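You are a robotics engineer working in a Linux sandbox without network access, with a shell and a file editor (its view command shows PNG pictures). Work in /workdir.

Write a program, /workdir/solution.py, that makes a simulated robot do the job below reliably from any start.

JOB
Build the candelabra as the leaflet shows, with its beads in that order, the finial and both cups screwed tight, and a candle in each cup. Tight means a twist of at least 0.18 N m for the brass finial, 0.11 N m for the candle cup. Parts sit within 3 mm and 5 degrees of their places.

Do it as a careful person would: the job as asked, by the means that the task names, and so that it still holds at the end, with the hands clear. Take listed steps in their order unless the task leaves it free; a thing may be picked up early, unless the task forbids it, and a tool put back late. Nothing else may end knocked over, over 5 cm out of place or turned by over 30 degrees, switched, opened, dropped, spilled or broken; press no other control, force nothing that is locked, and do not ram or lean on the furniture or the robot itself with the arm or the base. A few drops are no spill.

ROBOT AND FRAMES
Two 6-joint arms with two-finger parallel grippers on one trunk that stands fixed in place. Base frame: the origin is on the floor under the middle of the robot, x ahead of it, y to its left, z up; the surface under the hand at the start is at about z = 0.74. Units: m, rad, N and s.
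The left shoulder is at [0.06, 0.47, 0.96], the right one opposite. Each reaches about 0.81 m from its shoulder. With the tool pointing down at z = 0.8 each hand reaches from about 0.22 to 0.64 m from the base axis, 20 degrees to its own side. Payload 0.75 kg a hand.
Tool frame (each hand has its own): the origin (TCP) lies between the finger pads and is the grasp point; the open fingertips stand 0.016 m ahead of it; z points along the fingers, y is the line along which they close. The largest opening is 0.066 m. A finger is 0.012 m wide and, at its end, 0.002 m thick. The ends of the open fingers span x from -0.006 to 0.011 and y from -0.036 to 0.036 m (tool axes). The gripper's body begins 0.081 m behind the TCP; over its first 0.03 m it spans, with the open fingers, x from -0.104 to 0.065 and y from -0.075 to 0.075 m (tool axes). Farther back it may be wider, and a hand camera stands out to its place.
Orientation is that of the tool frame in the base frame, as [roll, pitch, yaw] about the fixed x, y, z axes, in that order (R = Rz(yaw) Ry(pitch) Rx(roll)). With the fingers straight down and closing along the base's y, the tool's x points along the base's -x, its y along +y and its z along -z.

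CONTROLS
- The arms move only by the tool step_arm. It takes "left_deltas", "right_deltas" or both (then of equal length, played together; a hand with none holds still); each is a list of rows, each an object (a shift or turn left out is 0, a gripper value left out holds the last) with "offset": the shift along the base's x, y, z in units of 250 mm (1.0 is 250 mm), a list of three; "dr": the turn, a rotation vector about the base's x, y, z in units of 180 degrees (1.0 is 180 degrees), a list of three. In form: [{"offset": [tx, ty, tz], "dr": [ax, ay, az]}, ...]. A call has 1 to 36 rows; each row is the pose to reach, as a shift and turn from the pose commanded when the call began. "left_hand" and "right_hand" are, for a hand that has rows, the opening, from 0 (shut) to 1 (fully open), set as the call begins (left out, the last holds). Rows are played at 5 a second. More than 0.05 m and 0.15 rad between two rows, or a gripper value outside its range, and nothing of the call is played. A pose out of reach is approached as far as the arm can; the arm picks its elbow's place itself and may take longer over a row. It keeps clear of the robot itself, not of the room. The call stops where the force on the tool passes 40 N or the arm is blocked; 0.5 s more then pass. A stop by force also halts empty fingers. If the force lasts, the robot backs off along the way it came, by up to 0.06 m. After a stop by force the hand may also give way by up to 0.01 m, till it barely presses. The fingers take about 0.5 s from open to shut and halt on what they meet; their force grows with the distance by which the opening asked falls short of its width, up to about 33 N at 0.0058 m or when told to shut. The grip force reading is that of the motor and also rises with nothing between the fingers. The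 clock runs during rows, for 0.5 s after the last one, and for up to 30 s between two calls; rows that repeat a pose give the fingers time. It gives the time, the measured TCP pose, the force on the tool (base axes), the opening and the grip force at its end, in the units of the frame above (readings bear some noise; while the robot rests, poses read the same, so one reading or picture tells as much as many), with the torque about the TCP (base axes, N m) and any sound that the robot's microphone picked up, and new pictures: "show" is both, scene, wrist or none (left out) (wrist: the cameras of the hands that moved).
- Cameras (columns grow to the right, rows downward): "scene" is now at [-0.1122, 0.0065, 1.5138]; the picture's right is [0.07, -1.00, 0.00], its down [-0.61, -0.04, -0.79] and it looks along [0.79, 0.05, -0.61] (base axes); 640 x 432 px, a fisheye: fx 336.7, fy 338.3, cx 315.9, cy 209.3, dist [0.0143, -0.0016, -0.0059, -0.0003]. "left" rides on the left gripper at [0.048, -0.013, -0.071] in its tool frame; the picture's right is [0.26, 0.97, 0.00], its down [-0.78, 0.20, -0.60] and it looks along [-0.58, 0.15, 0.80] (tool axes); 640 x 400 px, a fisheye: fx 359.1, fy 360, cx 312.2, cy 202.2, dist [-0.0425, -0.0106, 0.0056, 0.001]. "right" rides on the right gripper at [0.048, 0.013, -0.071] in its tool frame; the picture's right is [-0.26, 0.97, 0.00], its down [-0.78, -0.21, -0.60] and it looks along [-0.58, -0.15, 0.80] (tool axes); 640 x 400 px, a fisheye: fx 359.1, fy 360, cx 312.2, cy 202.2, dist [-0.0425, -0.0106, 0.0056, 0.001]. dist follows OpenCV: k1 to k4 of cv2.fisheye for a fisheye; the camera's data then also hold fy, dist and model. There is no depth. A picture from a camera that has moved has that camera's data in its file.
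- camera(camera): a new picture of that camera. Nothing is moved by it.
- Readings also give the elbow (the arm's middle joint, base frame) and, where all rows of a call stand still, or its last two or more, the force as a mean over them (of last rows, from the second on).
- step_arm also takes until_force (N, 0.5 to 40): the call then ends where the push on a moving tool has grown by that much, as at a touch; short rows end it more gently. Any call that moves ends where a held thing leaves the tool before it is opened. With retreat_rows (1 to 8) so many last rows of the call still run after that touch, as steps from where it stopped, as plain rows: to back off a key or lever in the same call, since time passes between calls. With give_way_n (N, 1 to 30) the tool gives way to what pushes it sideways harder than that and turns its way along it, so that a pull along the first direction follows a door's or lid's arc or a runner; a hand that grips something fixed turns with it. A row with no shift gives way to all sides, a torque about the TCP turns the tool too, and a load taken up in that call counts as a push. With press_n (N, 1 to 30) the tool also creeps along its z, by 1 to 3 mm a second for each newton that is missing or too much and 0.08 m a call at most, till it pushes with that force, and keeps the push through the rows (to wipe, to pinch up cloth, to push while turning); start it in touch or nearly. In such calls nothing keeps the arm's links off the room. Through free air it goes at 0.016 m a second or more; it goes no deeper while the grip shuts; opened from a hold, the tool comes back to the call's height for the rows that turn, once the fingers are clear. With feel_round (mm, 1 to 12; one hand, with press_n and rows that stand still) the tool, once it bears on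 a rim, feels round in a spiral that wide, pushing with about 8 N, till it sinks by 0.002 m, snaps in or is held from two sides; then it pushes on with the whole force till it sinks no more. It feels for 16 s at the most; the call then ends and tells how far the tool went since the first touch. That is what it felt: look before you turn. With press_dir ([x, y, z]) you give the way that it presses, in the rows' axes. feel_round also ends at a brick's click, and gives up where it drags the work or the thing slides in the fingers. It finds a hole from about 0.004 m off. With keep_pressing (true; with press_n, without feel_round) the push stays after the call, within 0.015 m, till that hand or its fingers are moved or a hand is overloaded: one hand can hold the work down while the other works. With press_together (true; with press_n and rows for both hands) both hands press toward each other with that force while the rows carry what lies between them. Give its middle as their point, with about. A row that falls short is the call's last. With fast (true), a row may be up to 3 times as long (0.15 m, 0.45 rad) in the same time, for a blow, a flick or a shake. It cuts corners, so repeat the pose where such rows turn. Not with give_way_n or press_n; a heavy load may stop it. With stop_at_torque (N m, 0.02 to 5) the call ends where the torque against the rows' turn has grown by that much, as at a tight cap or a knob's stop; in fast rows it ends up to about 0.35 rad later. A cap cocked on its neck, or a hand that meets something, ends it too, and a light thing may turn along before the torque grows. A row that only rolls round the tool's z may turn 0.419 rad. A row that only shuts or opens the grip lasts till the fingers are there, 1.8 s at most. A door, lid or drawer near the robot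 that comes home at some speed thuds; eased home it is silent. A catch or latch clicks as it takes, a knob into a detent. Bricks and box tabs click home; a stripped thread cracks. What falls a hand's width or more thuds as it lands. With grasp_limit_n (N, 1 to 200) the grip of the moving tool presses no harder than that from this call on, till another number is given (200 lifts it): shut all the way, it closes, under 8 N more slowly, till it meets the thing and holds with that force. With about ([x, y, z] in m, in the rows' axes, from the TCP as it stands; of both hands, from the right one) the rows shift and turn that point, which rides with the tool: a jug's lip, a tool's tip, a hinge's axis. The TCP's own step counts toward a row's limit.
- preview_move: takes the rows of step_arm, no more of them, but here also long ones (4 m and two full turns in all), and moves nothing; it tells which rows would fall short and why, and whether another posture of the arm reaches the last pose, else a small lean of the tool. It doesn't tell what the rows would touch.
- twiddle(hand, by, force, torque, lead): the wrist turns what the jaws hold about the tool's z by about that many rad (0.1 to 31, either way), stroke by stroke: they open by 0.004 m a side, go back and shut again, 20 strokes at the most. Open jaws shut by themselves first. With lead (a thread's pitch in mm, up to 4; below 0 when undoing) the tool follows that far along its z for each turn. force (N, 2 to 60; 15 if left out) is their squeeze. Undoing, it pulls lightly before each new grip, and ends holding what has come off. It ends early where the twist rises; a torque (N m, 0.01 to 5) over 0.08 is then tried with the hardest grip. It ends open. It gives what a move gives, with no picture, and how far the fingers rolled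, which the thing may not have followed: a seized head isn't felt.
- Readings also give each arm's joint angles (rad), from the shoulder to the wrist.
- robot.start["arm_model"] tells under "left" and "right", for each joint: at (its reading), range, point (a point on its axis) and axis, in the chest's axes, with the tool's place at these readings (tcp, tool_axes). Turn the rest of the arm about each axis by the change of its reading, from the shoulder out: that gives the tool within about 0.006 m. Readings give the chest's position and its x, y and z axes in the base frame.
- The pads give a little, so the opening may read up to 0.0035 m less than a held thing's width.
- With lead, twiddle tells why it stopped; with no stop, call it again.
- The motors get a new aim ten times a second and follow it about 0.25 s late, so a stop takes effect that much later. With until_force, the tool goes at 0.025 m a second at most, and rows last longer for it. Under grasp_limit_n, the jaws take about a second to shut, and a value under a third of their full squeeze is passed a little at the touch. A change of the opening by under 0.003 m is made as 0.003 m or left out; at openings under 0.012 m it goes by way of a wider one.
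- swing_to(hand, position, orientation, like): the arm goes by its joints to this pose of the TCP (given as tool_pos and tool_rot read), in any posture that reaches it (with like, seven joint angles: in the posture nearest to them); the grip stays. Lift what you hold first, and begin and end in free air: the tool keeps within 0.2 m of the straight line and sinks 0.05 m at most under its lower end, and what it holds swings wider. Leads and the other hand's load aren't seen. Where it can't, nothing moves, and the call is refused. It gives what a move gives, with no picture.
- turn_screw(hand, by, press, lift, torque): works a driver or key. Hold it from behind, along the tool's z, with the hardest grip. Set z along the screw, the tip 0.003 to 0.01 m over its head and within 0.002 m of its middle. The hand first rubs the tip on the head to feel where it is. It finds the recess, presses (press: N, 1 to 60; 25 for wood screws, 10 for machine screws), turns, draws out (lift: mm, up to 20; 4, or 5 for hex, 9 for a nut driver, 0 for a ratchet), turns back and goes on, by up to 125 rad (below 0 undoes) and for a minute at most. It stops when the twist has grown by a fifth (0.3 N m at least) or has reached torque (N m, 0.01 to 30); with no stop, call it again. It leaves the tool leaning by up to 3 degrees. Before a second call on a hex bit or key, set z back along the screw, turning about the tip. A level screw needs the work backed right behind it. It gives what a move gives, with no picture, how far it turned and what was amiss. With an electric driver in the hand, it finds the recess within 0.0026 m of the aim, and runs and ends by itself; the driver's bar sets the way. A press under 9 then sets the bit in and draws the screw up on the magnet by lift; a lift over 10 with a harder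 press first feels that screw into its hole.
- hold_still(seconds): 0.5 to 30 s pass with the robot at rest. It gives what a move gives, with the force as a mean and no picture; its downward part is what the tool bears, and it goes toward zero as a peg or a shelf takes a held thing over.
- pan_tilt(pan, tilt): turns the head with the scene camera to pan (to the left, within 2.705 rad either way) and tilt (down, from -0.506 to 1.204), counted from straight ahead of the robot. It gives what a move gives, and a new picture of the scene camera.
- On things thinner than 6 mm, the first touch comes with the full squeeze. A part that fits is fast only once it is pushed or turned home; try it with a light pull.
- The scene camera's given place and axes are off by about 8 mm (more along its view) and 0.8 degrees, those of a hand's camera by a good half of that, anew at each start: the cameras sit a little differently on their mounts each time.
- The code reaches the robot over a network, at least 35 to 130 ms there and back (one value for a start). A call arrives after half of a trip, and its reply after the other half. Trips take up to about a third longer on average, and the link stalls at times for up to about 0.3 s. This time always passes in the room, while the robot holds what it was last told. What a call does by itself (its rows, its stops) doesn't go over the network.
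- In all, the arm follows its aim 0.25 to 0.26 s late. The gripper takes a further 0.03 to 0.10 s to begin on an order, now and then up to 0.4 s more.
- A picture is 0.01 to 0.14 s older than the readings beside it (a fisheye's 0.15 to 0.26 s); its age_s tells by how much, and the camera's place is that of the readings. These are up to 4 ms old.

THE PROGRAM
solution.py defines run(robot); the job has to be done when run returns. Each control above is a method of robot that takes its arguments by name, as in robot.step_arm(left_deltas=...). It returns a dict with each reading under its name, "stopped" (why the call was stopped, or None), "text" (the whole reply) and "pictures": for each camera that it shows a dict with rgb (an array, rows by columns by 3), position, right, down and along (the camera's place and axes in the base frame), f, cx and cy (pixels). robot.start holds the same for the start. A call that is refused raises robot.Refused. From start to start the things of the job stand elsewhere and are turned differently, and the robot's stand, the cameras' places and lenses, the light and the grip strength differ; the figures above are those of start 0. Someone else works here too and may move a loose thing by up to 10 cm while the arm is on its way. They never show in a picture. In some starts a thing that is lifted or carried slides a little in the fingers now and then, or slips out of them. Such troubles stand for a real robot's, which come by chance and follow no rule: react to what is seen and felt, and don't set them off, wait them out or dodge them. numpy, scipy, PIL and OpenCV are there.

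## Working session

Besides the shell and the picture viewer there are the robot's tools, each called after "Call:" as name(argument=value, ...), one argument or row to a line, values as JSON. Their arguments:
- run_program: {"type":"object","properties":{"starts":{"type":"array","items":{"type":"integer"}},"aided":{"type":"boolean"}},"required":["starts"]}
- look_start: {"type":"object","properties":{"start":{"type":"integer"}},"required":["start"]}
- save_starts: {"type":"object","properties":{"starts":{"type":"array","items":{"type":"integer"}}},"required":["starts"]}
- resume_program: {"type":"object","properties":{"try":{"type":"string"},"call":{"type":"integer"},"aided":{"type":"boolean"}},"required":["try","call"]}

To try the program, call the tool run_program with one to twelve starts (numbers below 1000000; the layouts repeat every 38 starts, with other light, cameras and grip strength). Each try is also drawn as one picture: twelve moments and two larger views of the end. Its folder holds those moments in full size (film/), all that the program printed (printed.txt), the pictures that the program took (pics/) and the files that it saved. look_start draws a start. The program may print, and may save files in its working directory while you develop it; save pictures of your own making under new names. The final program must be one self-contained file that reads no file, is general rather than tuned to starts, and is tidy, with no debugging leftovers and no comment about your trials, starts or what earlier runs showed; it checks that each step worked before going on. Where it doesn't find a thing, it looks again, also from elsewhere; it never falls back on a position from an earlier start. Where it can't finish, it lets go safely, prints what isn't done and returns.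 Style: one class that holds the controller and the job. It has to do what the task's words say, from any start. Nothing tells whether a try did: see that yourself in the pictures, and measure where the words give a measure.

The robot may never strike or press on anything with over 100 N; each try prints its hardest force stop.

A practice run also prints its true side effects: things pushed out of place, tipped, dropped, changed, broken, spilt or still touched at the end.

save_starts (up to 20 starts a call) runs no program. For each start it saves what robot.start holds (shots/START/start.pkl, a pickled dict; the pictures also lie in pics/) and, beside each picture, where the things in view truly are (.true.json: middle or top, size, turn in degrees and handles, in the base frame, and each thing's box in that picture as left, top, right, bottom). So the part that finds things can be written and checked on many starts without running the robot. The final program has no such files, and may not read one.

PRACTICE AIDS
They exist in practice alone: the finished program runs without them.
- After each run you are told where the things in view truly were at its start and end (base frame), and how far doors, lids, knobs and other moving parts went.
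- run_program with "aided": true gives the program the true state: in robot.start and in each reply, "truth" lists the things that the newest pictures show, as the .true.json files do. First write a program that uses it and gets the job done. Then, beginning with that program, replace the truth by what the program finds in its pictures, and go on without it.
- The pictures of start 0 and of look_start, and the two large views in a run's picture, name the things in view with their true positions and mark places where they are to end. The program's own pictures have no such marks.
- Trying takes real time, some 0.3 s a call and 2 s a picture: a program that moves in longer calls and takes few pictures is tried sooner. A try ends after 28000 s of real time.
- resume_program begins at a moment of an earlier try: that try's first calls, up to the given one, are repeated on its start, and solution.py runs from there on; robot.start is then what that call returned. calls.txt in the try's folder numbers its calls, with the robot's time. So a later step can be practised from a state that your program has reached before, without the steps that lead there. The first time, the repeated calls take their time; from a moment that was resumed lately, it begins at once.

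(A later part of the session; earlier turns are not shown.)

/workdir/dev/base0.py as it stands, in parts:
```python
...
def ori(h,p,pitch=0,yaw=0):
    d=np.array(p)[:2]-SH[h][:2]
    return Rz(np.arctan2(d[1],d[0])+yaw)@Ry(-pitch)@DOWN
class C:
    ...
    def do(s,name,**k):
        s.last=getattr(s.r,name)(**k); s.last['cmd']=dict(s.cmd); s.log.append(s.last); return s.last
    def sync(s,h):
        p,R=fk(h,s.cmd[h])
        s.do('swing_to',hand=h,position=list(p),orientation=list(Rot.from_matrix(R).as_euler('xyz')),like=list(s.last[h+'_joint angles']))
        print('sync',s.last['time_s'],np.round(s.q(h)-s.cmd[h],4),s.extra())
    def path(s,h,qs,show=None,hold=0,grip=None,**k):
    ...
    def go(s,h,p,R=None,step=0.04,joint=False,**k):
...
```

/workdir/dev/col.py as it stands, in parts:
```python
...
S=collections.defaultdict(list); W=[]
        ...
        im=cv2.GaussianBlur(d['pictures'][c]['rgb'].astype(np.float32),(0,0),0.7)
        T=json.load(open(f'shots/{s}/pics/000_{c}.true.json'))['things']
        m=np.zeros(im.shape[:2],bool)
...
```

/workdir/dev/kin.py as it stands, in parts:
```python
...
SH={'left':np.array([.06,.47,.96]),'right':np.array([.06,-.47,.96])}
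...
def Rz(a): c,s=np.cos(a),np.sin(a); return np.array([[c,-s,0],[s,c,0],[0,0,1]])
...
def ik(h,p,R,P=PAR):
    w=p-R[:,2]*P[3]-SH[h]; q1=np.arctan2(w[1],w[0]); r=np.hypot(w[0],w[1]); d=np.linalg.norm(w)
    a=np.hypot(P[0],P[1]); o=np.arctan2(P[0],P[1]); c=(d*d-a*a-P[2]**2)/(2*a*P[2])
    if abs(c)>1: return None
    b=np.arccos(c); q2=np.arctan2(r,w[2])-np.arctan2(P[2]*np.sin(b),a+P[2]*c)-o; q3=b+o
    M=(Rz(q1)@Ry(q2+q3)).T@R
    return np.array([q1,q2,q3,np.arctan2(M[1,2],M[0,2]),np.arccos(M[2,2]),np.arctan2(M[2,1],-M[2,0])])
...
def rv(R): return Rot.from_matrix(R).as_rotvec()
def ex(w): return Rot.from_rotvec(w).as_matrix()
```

View /workdir/view/a.png

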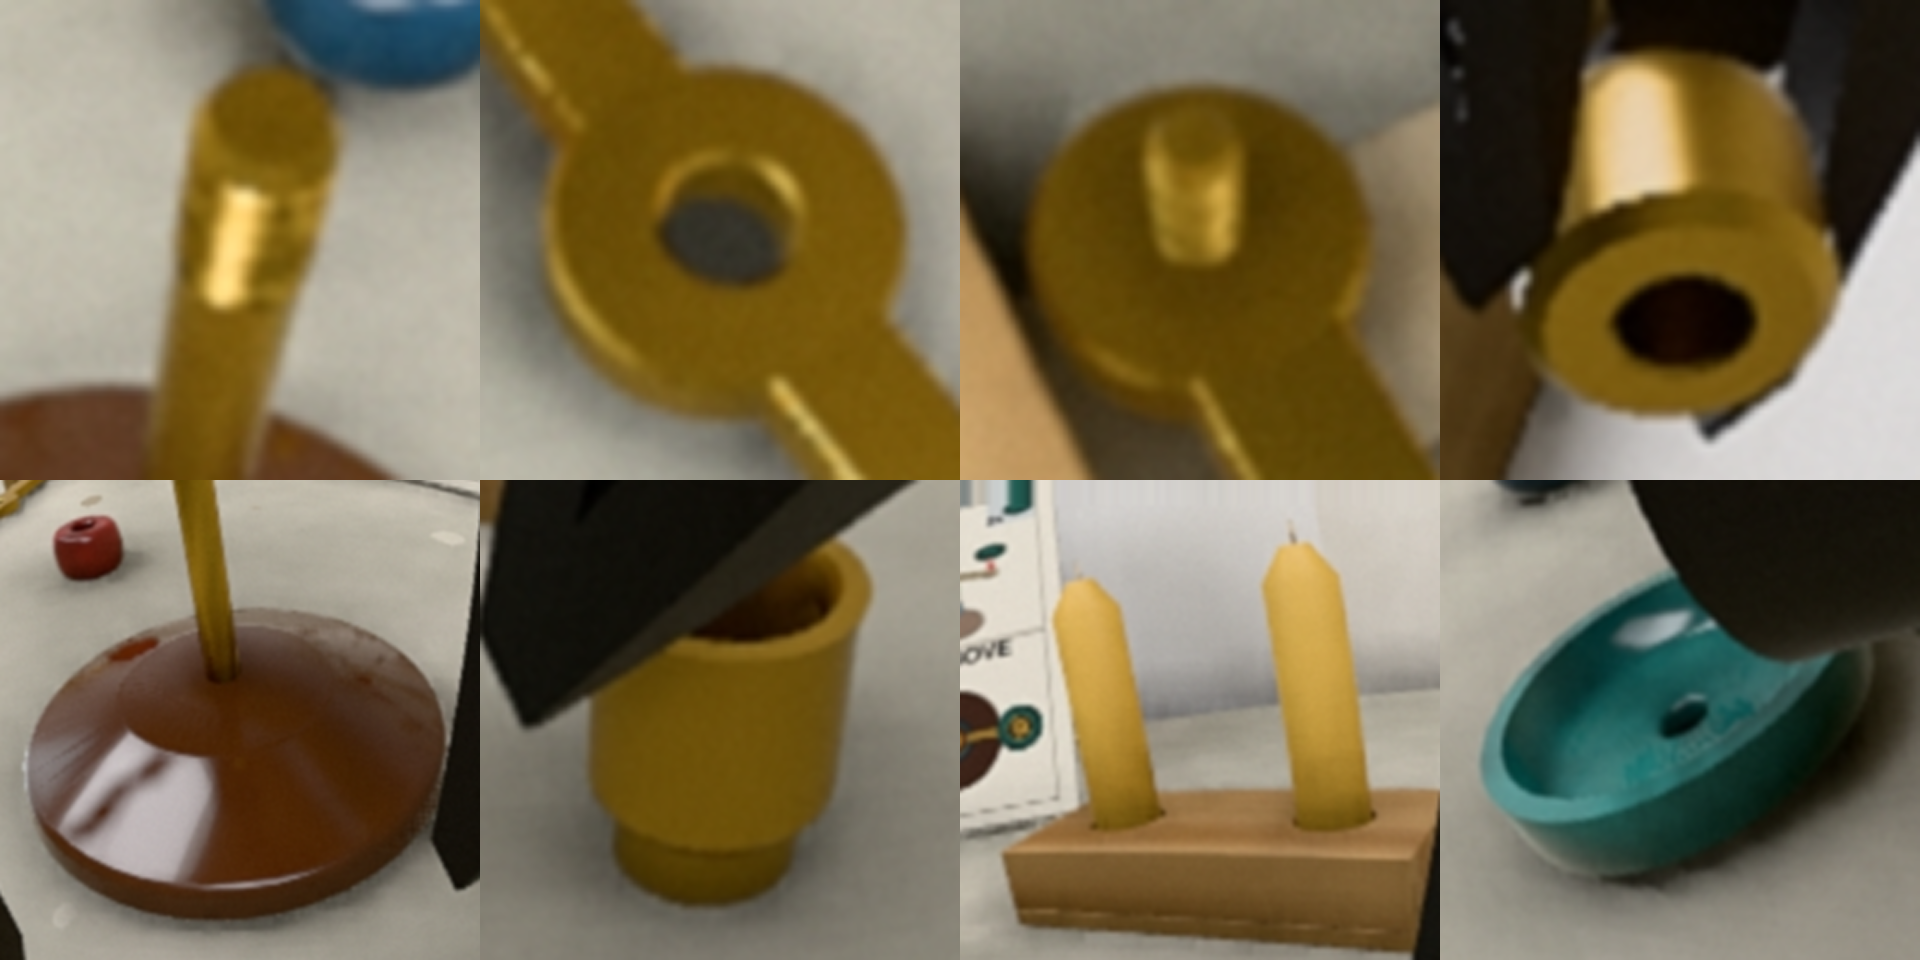

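```bash
cd /workdir && sed -i "s/\['things'\]$/['things']; T=[t for t in T if 'box' in t]/" dev/col.py && python3 dev/col.py && python3 -c "
import cv2; a=cv2.imread('view/a.png'); cv2.imwrite('view/a.png',cv2.resize(a,None,fx=.8,fy=.8,interpolation=cv2.INTER_AREA))"
```

```text
[145.82 143.01 130.87] [235.94 222.7  198.49] [0.96 1.   0.87] [1.1  1.   1.01]
table [0.58 0.76 1.   1.18 1.28] [-0.08 -0.    0.09] [-0.1   0.    0.07]
finger [0.04 0.05 0.09 1.08 1.27] [-0.26  0.06  0.25] [-0.47 -0.11  0.07]
```

View /workdir/view/a.png

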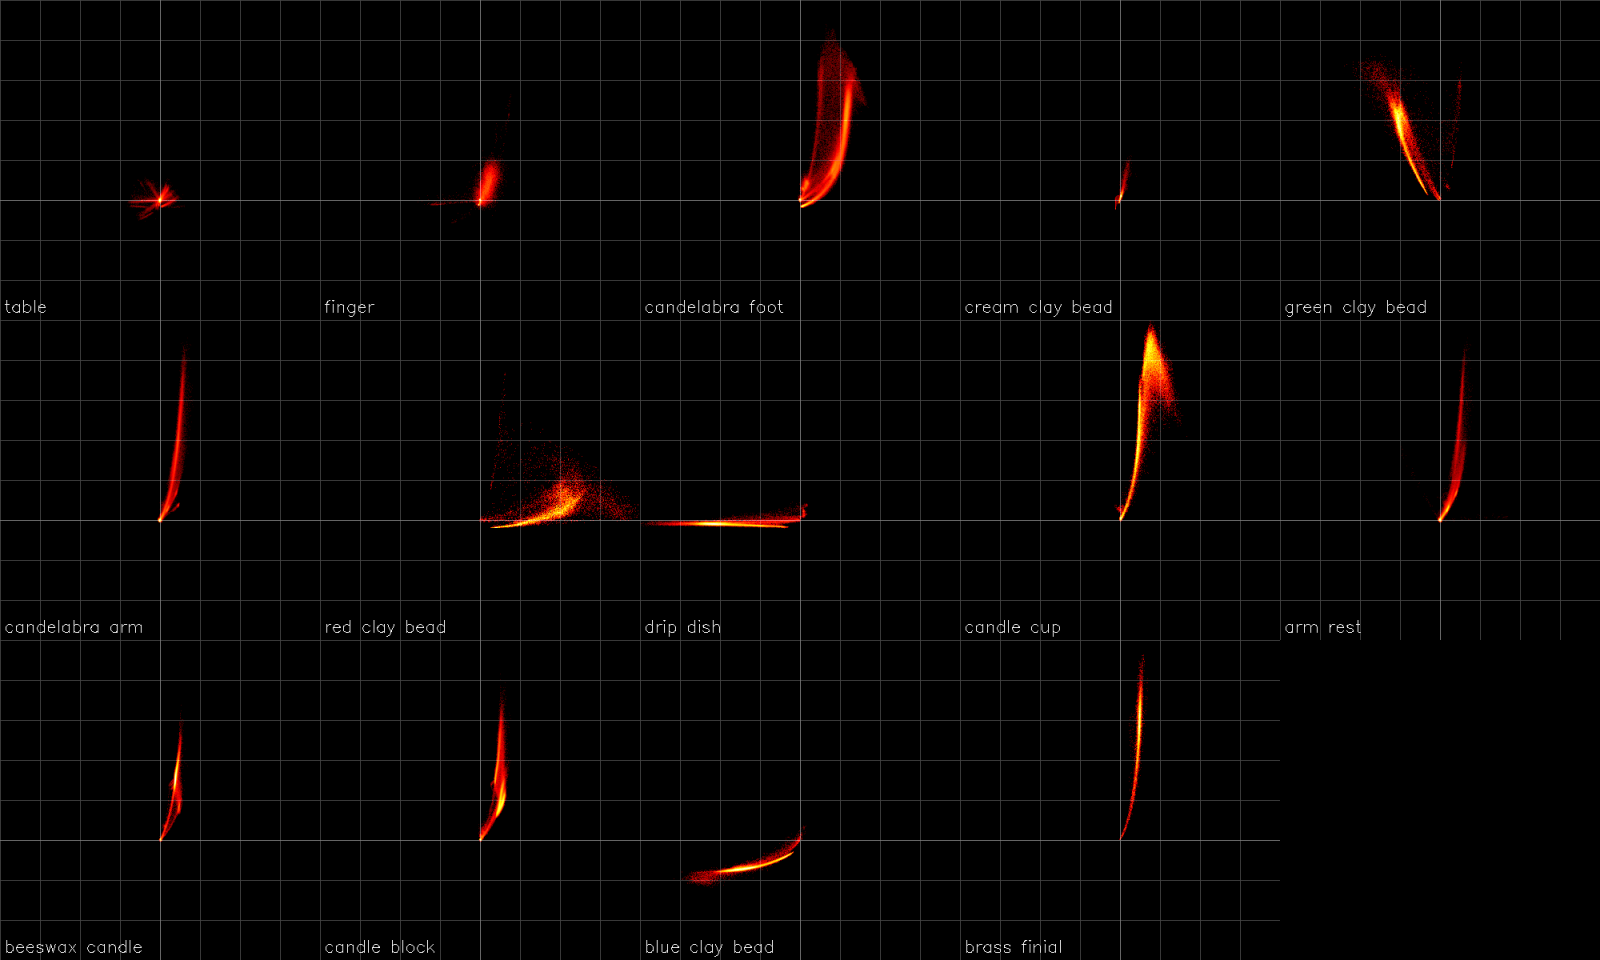

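```bash
cd /workdir && cat >> dev/col.py <<'E'
for k,v in S.items():
    v=np.vstack(v); h=cv2.cvtColor(v[None].astype(np.float32),cv2.COLOR_RGB2HSV)[0]
    ok=(h[:,1]>(0.3 if 'cream' not in k else 0))&(h[:,2]>(0.2 if 'cream' not in k else .5))
    if ok.sum()<20: continue
    h=h[ok]; h[:,0]=(h[:,0]+60)%360-60
    print(k,*[np.percentile(h[:,i],[2,10,30,50,70,90,98]) for i in range(3)])
E
python3 dev/col.py
```

```text
[145.82 143.01 130.87] [235.94 222.7  198.49] [0.96 1.   0.87] [1.1  1.   1.01]
table [0.58 0.76 1.   1.18 1.28] [-0.08 -0.    0.09] [-0.1   0.    0.07]
finger [0.04 0.05 0.09 1.08 1.27] [-0.26  0.06  0.25] [-0.47 -0.11  0.07]
table [167.41 182.95 190.83 196.06 210.9  214.8  216.04] [0.3  0.31 0.32 0.33 0.35 0.38 0.4 ] [0.44 0.57 0.73 0.86 0.98 1.14 1.25]
finger [ 29.35  35.19  36.64 176.78 186.33 187.66 212.52] [0.31 0.33 0.38 0.45 0.49 0.77 0.86] [0.22 0.34 0.53 0.63 0.78 0.9  0.98]
candelabra foot [14.84 20.29 23.79 26.01 27.32 29.17 42.13] [0.35 0.52 0.66 0.8  0.87 0.92 0.98] [0.32 0.41 0.46 0.48 0.49 0.53 0.65]
cream clay bead [ 37.75  42.8   45.43  47.42  50.15 157.2  226.92] [0.01 0.02 0.05 0.06 0.07 0.1  0.15] [0.57 0.77 1.05 1.13 1.19 1.27 1.35]
green clay bead [ 64.21  93.13  96.67  98.68 100.69 105.58 111.77] [0.33 0.44 0.6  0.66 0.71 0.77 0.89] [0.25 0.37 0.45 0.52 0.59 0.66 0.75]
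candelabra arm [33.26 38.82 41.78 42.52 43.01 43.65 44.5 ] [0.32 0.39 0.57 0.69 0.76 0.86 0.93] [0.39 0.57 0.68 0.75 0.84 0.97 1.19]
red clay bead [-7.58 -1.87  2.28  4.19  6.16  9.7  23.21] [0.35 0.46 0.65 0.74 0.8  0.89 0.98] [0.23 0.38 0.55 0.65 0.74 0.84 0.98]
drip dish [181.28 182.96 183.93 184.5  185.29 188.42 192.51] [0.34 0.46 0.63 0.7  0.73 0.77 0.84] [0.46 0.54 0.61 0.67 0.74 0.85 0.98]
candle cup [29.81 33.98 38.19 40.2  41.63 43.24 44.28] [0.45 0.68 0.84 0.95 0.98 1.   1.  ] [0.31 0.41 0.52 0.59 0.65 0.71 0.8 ]
arm rest [32.94 33.7  35.92 38.39 41.98 43.23 44.16] [0.31 0.35 0.43 0.54 0.71 0.86 0.93] [0.27 0.47 0.61 0.7  0.81 1.11 1.16]
beeswax candle [33.52 41.15 42.5  42.8  43.06 43.42 43.84] [0.43 0.57 0.62 0.64 0.67 0.71 0.78] [0.72 0.85 0.98 1.06 1.12 1.2  1.27]
candle block [31.02 31.69 32.56 33.68 35.69 42.83 43.56] [0.43 0.47 0.52 0.56 0.61 0.74 0.84] [0.54 0.62 0.75 0.81 0.86 0.96 1.09]
blue clay bead [205.33 206.26 207.11 207.91 208.89 212.2  215.06] [0.33 0.43 0.63 0.68 0.72 0.77 0.91] [0.28 0.48 0.65 0.72 0.78 0.9  1.11]
brass finial [41.08 42.58 43.52 43.98 44.39 44.99 46.06] [0.45 0.66 0.81 0.85 0.89 0.92 0.95] [0.54 0.59 0.64 0.67 0.71 0.8  1.  ]
leaflet [ -0.82   1.52  15.53  39.23  41.23 205.05 209.33] [0.31 0.34 0.45 0.54 0.6  0.68 0.72] [0.28 0.32 0.43 0.52 0.64 0.82 0.91]
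modelling stick [24.94 25.83 26.52 27.1  27.7  28.91 30.31] [0.31 0.39 0.53 0.58 0.61 0.63 0.65] [0.39 0.42 0.45 0.46 0.48 0.5  0.52]
```

```bash
cd /workdir && cat > dev/vis.py <<'E'
import cv2, numpy as np
from types import SimpleNamespace as NS
from scipy.spatial import ConvexHull
from scipy.spatial.transform import Rotation as Rot
from kin import *
HUES=dict(blue=(197,225,.25),teal=(168,196,.25),green=(75,135,.25),red=(-20,14,.3),brown=(5,35,.25),brass=(35,55,.4),wax=(38,52,.35),wood=(25,38,.3))
def frame(R=np.eye(3),p=(0,0,0)):
    T=np.eye(4); T[:3,:3]=R; T[:3,3]=p; return T
inv=np.linalg.inv
def apply(T,X): return np.asarray(X)@T[:3,:3].T+T[:3,3]
def ramp(x,a,b): return np.clip((x-a)/(b-a),0,1)
def solid(colour,pts,coarse=None):
    pts=np.array(pts,float)/1000; c=pts.mean(0)
    faces=None if colour=='bore' else np.unique(ConvexHull(pts if coarse is None else np.array(coarse)/1000).equations.round(6),axis=0)
    return NS(colour=colour,pts=pts,centre=c,radius=np.linalg.norm(pts-c,axis=1).max(),faces=faces)
def turned(colour,profile,x=0):
    a=np.linspace(0,2*np.pi,72,endpoint=False)
    pts=np.vstack([np.c_[x+r*np.cos(a),r*np.sin(a),z+0*a] for r,z in profile])
    return solid(colour,pts,pts[::3])
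def box(colour,xs,ys,zs): return solid(colour,[(x,y,z) for x in xs for y in ys for z in zs])
def view(pic,white=None):
    rgb=pic['rgb'].astype(np.float32)
    v=NS(f=np.array([pic['f'],pic['fy']]),c=np.array([pic['cx'],pic['cy']]),k=np.array(pic['dist']),masks={})
    R=Rot.from_matrix(np.c_[pic['right'],pic['down'],pic['along']]).as_matrix()
    v.T=frame(R,pic['position']); v.h,v.w=rgb.shape[:2]
    px=np.mgrid[2:v.w:4,2:v.h:4].reshape(2,-1).T; d=rays(v,px)@R.T; X=v.T[:3,3]+d*((0.74-v.T[2,3])/np.minimum(d[:,2:],-1e-6))
    s=rgb[px[:,1],px[:,0]]; grey=(s.max(1)>60)&(s.min(1)>.7*s.max(1)); on=grey&(abs(X[:,0]-.5)<.3)&(abs(X[:,1])<.7)
    v.white=np.median(s[on if on.sum()>100 else grey],0)
    v.rgb=rgb/v.white; v.smooth=cv2.GaussianBlur(v.rgb,(0,0),0.7)
    v.hue,v.sat,v.val=cv2.split(cv2.cvtColor(v.smooth,cv2.COLOR_RGB2HSV)); v.hue=(v.hue+60)%360-60
    v.dark=(ramp(v.val,.3,.2)*ramp(v.sat*v.val,.10,.06)).astype(np.float32)
    return v
def mask(v,colour):
    if colour not in v.masks:
        if colour=='bore': m=ramp(v.val,.6,.05)
        elif colour=='cream': m=ramp(v.val,.3,.45)*ramp(v.sat,.45,.3)*ramp((v.smooth[...,0]-v.smooth[...,2])/(v.val+.01),.0,.07)
        else:
            a,b,s=HUES[colour]
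            m=ramp(v.hue,a-2,a+2)*ramp(v.hue,b+2,b-2)*ramp(v.sat,s-.12,s+.12)*ramp(v.sat*v.val,.05,.1)
        v.masks[colour]=m.astype(np.float32)
    return v.masks[colour]
def project(v,X):
    r=np.hypot(X[...,0],X[...,1])+1e-12; t=np.arctan2(r,X[...,2]); s=t*t; k=v.k
    return v.c+v.f*X[...,:2]*(t*(1+s*(k[0]+s*(k[1]+s*(k[2]+s*k[3]))))/r)[...,None]
def rays(v,px):
    u=(px-v.c)/v.f; d=np.linalg.norm(u,axis=-1,keepdims=True)+1e-12; t=d; k=v.k
    for _ in range(5): s=t*t; t=d/(1+s*(k[0]+s*(k[1]+s*(k[2]+s*k[3]))))
    return np.concatenate([u/d*np.sin(t),np.cos(t)],-1)
def pick(im,px): return cv2.remap(im,px.astype(np.float32),None,cv2.INTER_LINEAR,borderMode=cv2.BORDER_REPLICATE)
def rim(v,s,T,spacing=3):
    """outline of convex solid s with camera-from-solid T"""
    X=apply(T,s.pts); c=apply(T,s.centre); d=np.linalg.norm(c)
    if c[2]+s.radius<.3*d: return None
    z=c/d; x=np.cross([0,1,0],z); x/=np.linalg.norm(x); Y=X@np.c_[x,np.cross(z,x),z]
    if Y[:,2].min()<.003: return None
    i=cv2.convexHull((Y[:,:2]/Y[:,2:]*1000).astype(np.float32),returnPoints=False)[:,0]; i=np.r_[i,i[0]]
    n=np.linalg.norm(X[i],axis=1); arc=np.r_[0,np.cumsum(np.linalg.norm(np.diff(X[i]/n[:,None],axis=0),axis=1))]*v.f[0]
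    m=int(np.clip(arc[-1]/spacing,16,160)); at=np.interp((np.arange(m)+.5)/m*arc[-1],arc,np.arange(len(i)))
    j=at.astype(int); t=at-j; t=(t*n[j]/(t*n[j]+(1-t)*n[j+1]))[:,None]
    a,b=X[i[j]],X[i[j+1]]; P=a+t*(b-a); px=project(v,P); tan=project(v,P+(b-a)*1e-3)-px
    tan/=np.linalg.norm(tan,axis=1,keepdims=True)+1e-15
    return NS(P=P,px=px,n=np.c_[tan[:,1],-tan[:,0]],i0=i[j],i1=i[j+1],t=t)
def keep(o,k):
    return NS(**{a:b[k] for a,b in vars(o).items()})
def outlines(v,things,wanted=None):
    """things: list of (shape, camera-from-thing); gives (thing index, solid index, colour, samples)"""
    S=[(a,b,s,T,inv(T)) for a,(sh,T) in enumerate(things) for b,s in enumerate(sh)]
    C=np.array([apply(T,s.centre) for _,_,s,T,_ in S]); D=np.linalg.norm(C,axis=1); A=np.arcsin(np.minimum(np.array([x[2].radius for x in S])/D,1))
    near=np.arccos(np.clip((C/D[:,None])@(C/D[:,None]).T,-1,1))<A+A[:,None]+.01
    out=[]
    for m,(a,b,s,T,Ti) in enumerate(S):
        if wanted is not None and a not in wanted: continue
        if s.colour=='bore' and Ti[2,3]-s.centre[2]<.4*D[m]: continue
        o=rim(v,s,T)
        if o is None: continue
        ok=(o.px>3).all(1)&(o.px<[v.w-4,v.h-4]).all(1)
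        for l in np.flatnonzero(near[m]):
            s2,U=S[l][2],S[l][4]
            if l==m or s2.faces is None or not ok.any(): continue
            den=(o.P@U[:3,:3].T)@s2.faces[:,:3].T+1e-12; num=-(s2.faces[:,:3]@U[:3,3]+s2.faces[:,3])
            t=(num+1.5*D[l]/v.f[0])/den; hit=np.where(den<0,t,-9).max(1)<np.where(den>0,t,9).min(1)
            if s2.colour!=s.colour: hit&=np.where(den<0,t,-9).max(1)<1-(.0015+4*D[l]/v.f[0])/D[m]
            ok&=~hit
        if ok.sum()>=3: out.append((a,b,s.colour,keep(o,ok)))
    return out
def edges(v,colour,o,reach):
    """offset along the normal to the best edge, and its weight"""
    s=np.arange(-2*reach-6,2*reach+7)*.5; px=o.px[:,None]+o.n[:,None]*s[:,None]
    c,m,d=pick(v.smooth,px),pick(mask(v,colour),px),pick(v.dark,px)
    g=np.linalg.norm(c[:,6:-4]-c[:,4:-6],axis=2)
    inside,outside=np.maximum(m[:,:-12],m[:,2:-10]),np.minimum(m[:,12:],m[:,10:-2])
    like=np.clip(inside-outside,0,1)
    if colour=='cream': like=.7*like+.3*inside
    if colour=='bore': like=ramp(like,0,.3)
    else: like*=1-np.maximum(d[:,12:],d[:,9:-3])
    G=g[:,1:-1]; score=like*G/(G+(.03 if colour in('cream','bore') else .08))*(G>=g[:,2:])*(G>=g[:,:-2])
    r=np.arange(len(G)); k=(score*(1-.3*(s[6:-6]/reach)**2)).argmax(1)
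    a,b,e=g[r,k],g[r,k+1],g[r,k+2]
    return s[6:-6][k]+.25*np.clip((e-a)/(2*b-a-e+1e-9),-1,1),ramp(score[r,k],.08,.35)
def slope(v,o):
    """pixels along the normal per metre of camera-frame shift"""
    return np.stack([((project(v,o.P+e*1e-6)-o.px)*o.n).sum(1) for e in np.eye(3)],1)*1e6
def best_shift(v,outs,reach,step=2):
    g=np.mgrid[-reach:reach+1:step,-reach:reach+1:step].reshape(2,-1).T; sc=0; n=0
    for _,_,colour,o in outs:
        m=mask(v,colour); p=o.px[::2,None]+g; e=o.n[::2,None]*2.5
        sc=sc+(pick(m,p-e)-pick(m,p+e)).sum(0); n+=len(p)
    return g[sc.argmax()],sc.max()/n
def draw(v,outs,z=2,reach=3):
    im=cv2.resize(np.clip(v.rgb[...,::-1]*185,0,255).astype(np.uint8),None,fx=z,fy=z,interpolation=cv2.INTER_CUBIC)
    for _,_,c,o in outs:
        e,w=edges(v,c,o,reach)
        for p,ee,ww in zip(o.px,e,w):
            cv2.circle(im,tuple((((p+.5)*z-.5)*8).round().astype(int)),8,(255,0,255) if ww>.3 and abs(ee)<1 else (255,255,0),-1,cv2.LINE_AA,3)
    return im
E
cat > dev/shapes.py <<'E'
from vis import *
import json,os
P0=dict(blue=[14,20,24,26,26.5,5.6],cream=[14,18,20.6,21.7,22,5.6],green=[12,15.5,18,19.5,20,5.6],red=[11,14,15.8,16.7,17,5.6],
 dish=[22,26.5,3,28],finial=[13,3,12.5,17,7,25,1.2],cup=[10,12,8,14,11,14.3,30,15.5,32.5],candle=[10,10.7,10.7,80,4,91],
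 foot=[63.5,64,8,26,22,5,3.8],arm=[15,7,12,6,3,2.2],block=[65,30])
if os.path.exists('dev/shape.json'): P0.update(json.load(open('dev/shape.json')))
H=dict(blue=30,cream=16,green=38,red=24)
def make(n,p):
    if n in H:
        h=H[n]; t=[0,.06,.18,.34,.5]; pr=[(r,h*a) for r,a in zip(p,t)]; pr+=[(r,h-z) for r,z in pr[-2::-1]]
        return [turned(n,pr),turned('bore',[(p[5],h)])]
    if n=='dish': return [turned('teal',[(p[0],0),(p[1],p[2]),(p[3],12)])]
    if n=='finial': return [turned('brass',[(p[0],0),(p[0],p[1])]),turned('brass',[(p[2],p[1]),(p[2],p[3]),(p[4],p[5]),(p[6],31)])]
    if n=='cup': return [turned('brass',[(p[0],0),(p[0],p[2])]),turned('brass',[(p[1],p[2]),(p[3],p[4]),(p[5],p[6])]),turned('brass',[(p[5],p[6]),(p[7],p[8]),(p[7],34)])]
    if n=='candle': return [turned('wax',[(p[0],0),(p[1],1.5),(p[2],p[3]),(p[4],p[5])])]
    if n=='foot': return [turned('brown',[(p[0],0),(p[1],p[2]),(p[3],p[4])]),turned('brass',[(p[5],p[4]),(p[5],155.8),(p[6],157)])]
    if n=='arm': return [turned('brass',[(p[0],0),(p[0],p[1])])]+[x for s in(-1,1) for x in(turned('brass',[(p[2],0),(p[2],p[1])],s*85),box('brass',(s*12,s*76),(-p[3],p[3]),(0,p[1])),turned('brass',[(p[4],p[1]),(p[4],20.2),(p[5],21)],s*85))]
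    if n=='block': return [box('wood',(-p[0],p[0]),(-p[1],p[1]),(0,26))]
SHAPES={n:make(n,p) for n,p in P0.items()}
NAME={'candelabra foot':'foot','blue clay bead':'blue','cream clay bead':'cream','green clay bead':'green','red clay bead':'red','candelabra arm':'arm','drip dish':'dish','beeswax candle':'candle','brass finial':'finial','candle cup':'cup','candle block':'block'}
def truth_things(T):
    o=[]
    for t in T:
        if t['name'] in NAME: o.append((NAME[t['name']],frame(Rz(np.radians(t['yaw'])),[*t['centre'][:2],t['foot_top_z'][0]]),t))
    return o
def twist(d): return frame(ex(d[3:]),d[:3])
def pnp(v,things,T0,sig=(.008,)*3+(.06,)*3,shift=40):
    """things: (shape, world pose). camera pose and information in the camera's frame"""
    T=T0.copy(); W=np.diag(1/np.array(sig)**2)
    get=lambda:outlines(v,[(s,inv(T)@U) for s,U in things])
    outs=get()
    if not outs: return None
    d,sc=best_shift(v,outs,shift); m=np.vstack([o[3].px for o in outs]).mean(0); a,b=rays(v,np.array([m,m+d]))
    T=T@frame(ex(np.cross(b,a)))
    for reach in (14,10,7,5,3,3,2):
        outs=get()
        if not outs: return None
        J=[];E=[];Wt=[]
        for _,_,c,o in outs:
            e,w=edges(v,c,o,reach); g=slope(v,o); J.append(-np.c_[g,np.cross(o.P,g)]); E.append(e); Wt.append(w)
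        J,E,Wt=np.vstack(J),np.concatenate(E),np.concatenate(Wt); D=inv(T0)@T; x0=np.r_[D[:3,3],rv(D[:3,:3])]; d=np.zeros(6)
        for sc in (reach,reach/2,reach/3):
            w=Wt/(1+((E-J@d)/sc)**2)**2/4; A=J.T@(J*w[:,None]); d=np.linalg.solve(A+W,J.T@(w*E)-W@x0)
        T=T@twist(d)
    return T,A,((abs(E)<1)*Wt).sum()/len(E),get()
E
cat > dev/t2.py <<'E'
import sys; sys.path.insert(0,'dev')
from shapes import *
import pickle,time
np.set_printoptions(precision=1,suppress=True,linewidth=170)
L=pickle.load(open('runs/004_start2/log.pkl','rb'))
ims=[]
for i in map(int,sys.argv[1:]):
    r=L[i]; h,p=list(r['pictures'].items())[0]; t=time.time(); v=view(p)
    th=[(SHAPES[n],T) for n,T,t in truth_things(r['truth'])]
    T,A,q,outs=pnp(v,th,v.T); D=inv(v.T)@T
    print(i,h,(T-v.T)[:3,3]*1e3,np.degrees(rv(T[:3,:3]@v.T[:3,:3].T)),round(q,2),time.time()-t)
    ims.append(draw(v,outs,1.5)[::-1,::-1])
cv2.imwrite('view/a.png',np.vstack([np.hstack(ims[i:i+2]) for i in range(0,len(ims),2)]))
E
python3 dev/t2.py 19 32 35 25
```

```text
19 right [3.8 1.4 1.5] [ 0.6  1.5 -2.3] 0.45 0.10732603073120117
32 left [-2.2  3.9  4.6] [-1.4  0.9  0.4] 0.55 0.10668826103210449
35 left [-2.2  0.9  1.7] [-1.   0.8  1.3] 0.48 0.1084437370300293
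25 right [3.1 2.  0.8] [ 1.   1.  -2.6] 0.68 0.07396173477172852
```

View /workdir/view/a.png

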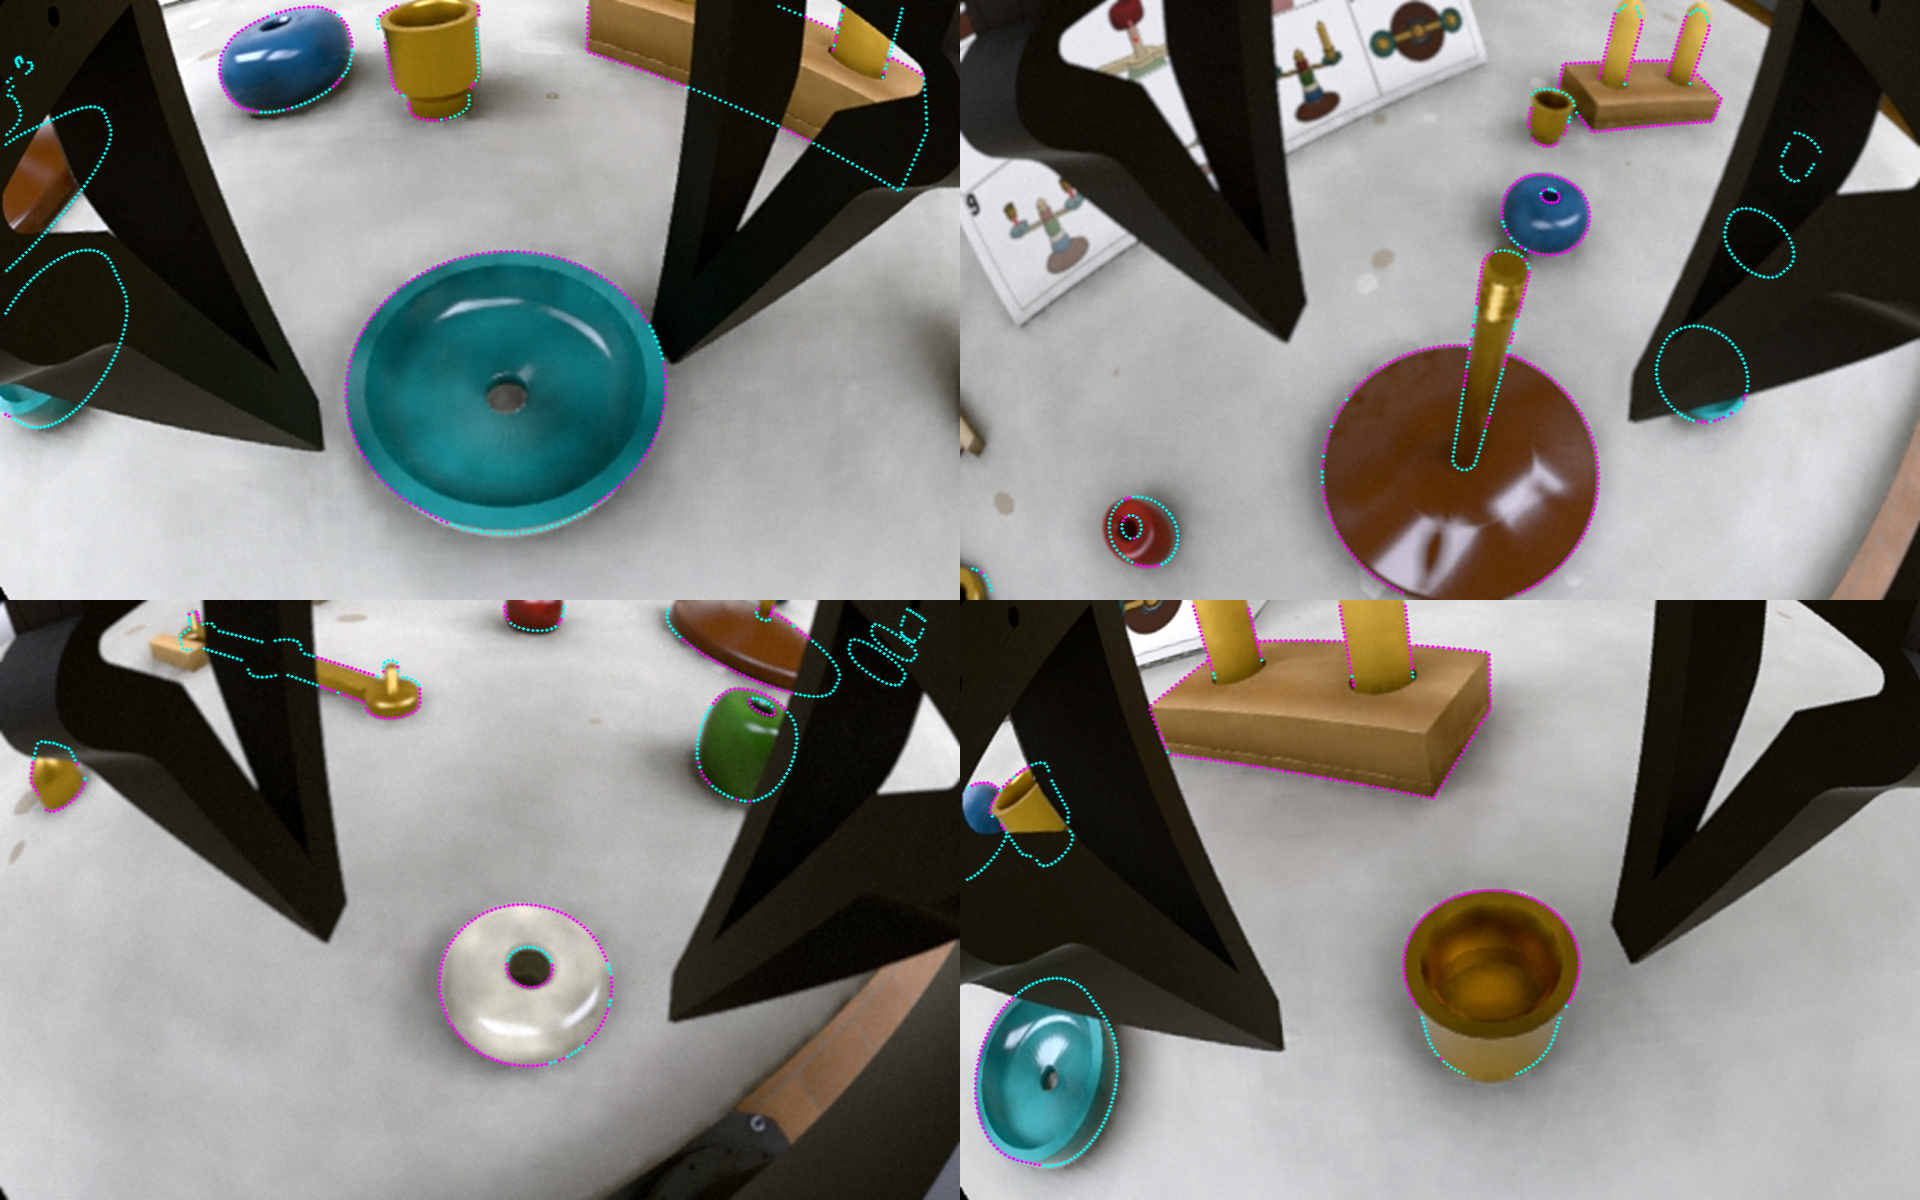

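```bash
cd /workdir && cat dev/kin.py dev/base0.py - > solution.py <<'E'
def job(c,robot):
    home={h:np.array([0.3,SH[h][1]*1.2,1.05]) for h in SH}
    for h in SH: c.sync(h); c.go(h,home[h],ori(h,home[h]))
    T=c.do('pan_tilt',pan=0,tilt=0.85)['truth']
    c.do('pan_tilt',pan=0.3,tilt=0.95); c.do('pan_tilt',pan=-0.3,tilt=0.75)
    tall=np.array([t['centre'][:2] for t in T if 'foot' in t['name'] or 'wax' in t['name']])
    parts=np.array([t['centre'][:2] for t in T if t['name'] not in('leaflet','modelling stick')])
    rng=np.random.default_rng(int(tall.sum()*1e4)%1000)
    for h in SH:
        n=0
        while n<26:
            pitch=rng.choice([0,0,0.3,0.6,0.75]); yaw=rng.uniform(-1,1)*(1.8 if pitch==0 else 0.5)
            a=parts[rng.integers(len(parts))]; z=rng.uniform(0.81,0.97); R=ori(h,[*a,z],pitch,yaw)
            p=np.r_[a+ori(h,[*a,z],0,yaw)[:2,0]*(z-0.76)*(0.5+pitch*1.5),z]
            up=np.r_[p[:2],0.97]; q=ik(h,p,R); q2=ik(h,up,R)
            if q is None or q2 is None or min(q[2],q2[2])<0.6 or max(q[2],q2[2])>2.5 or min(q[4],q2[4])<0.3 or q2[4]>2 or p[0]>0.52 or p[0]<0.27: continue
            if z<0.93 and np.linalg.norm(tall-p[:2],axis=1).min()<0.16: continue
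            c.go(h,up,R,joint=True)
            if rng.random()<0.5: c.go(h,p+[*rng.uniform(-.02,.02,2),-0.012],R)
            c.go(h,p,R,show='wrist',hold=2); c.go(h,up,R); n+=1
        c.go(h,home[h],ori(h,home[h]),joint=True)
E
```

```text
(no output)
```

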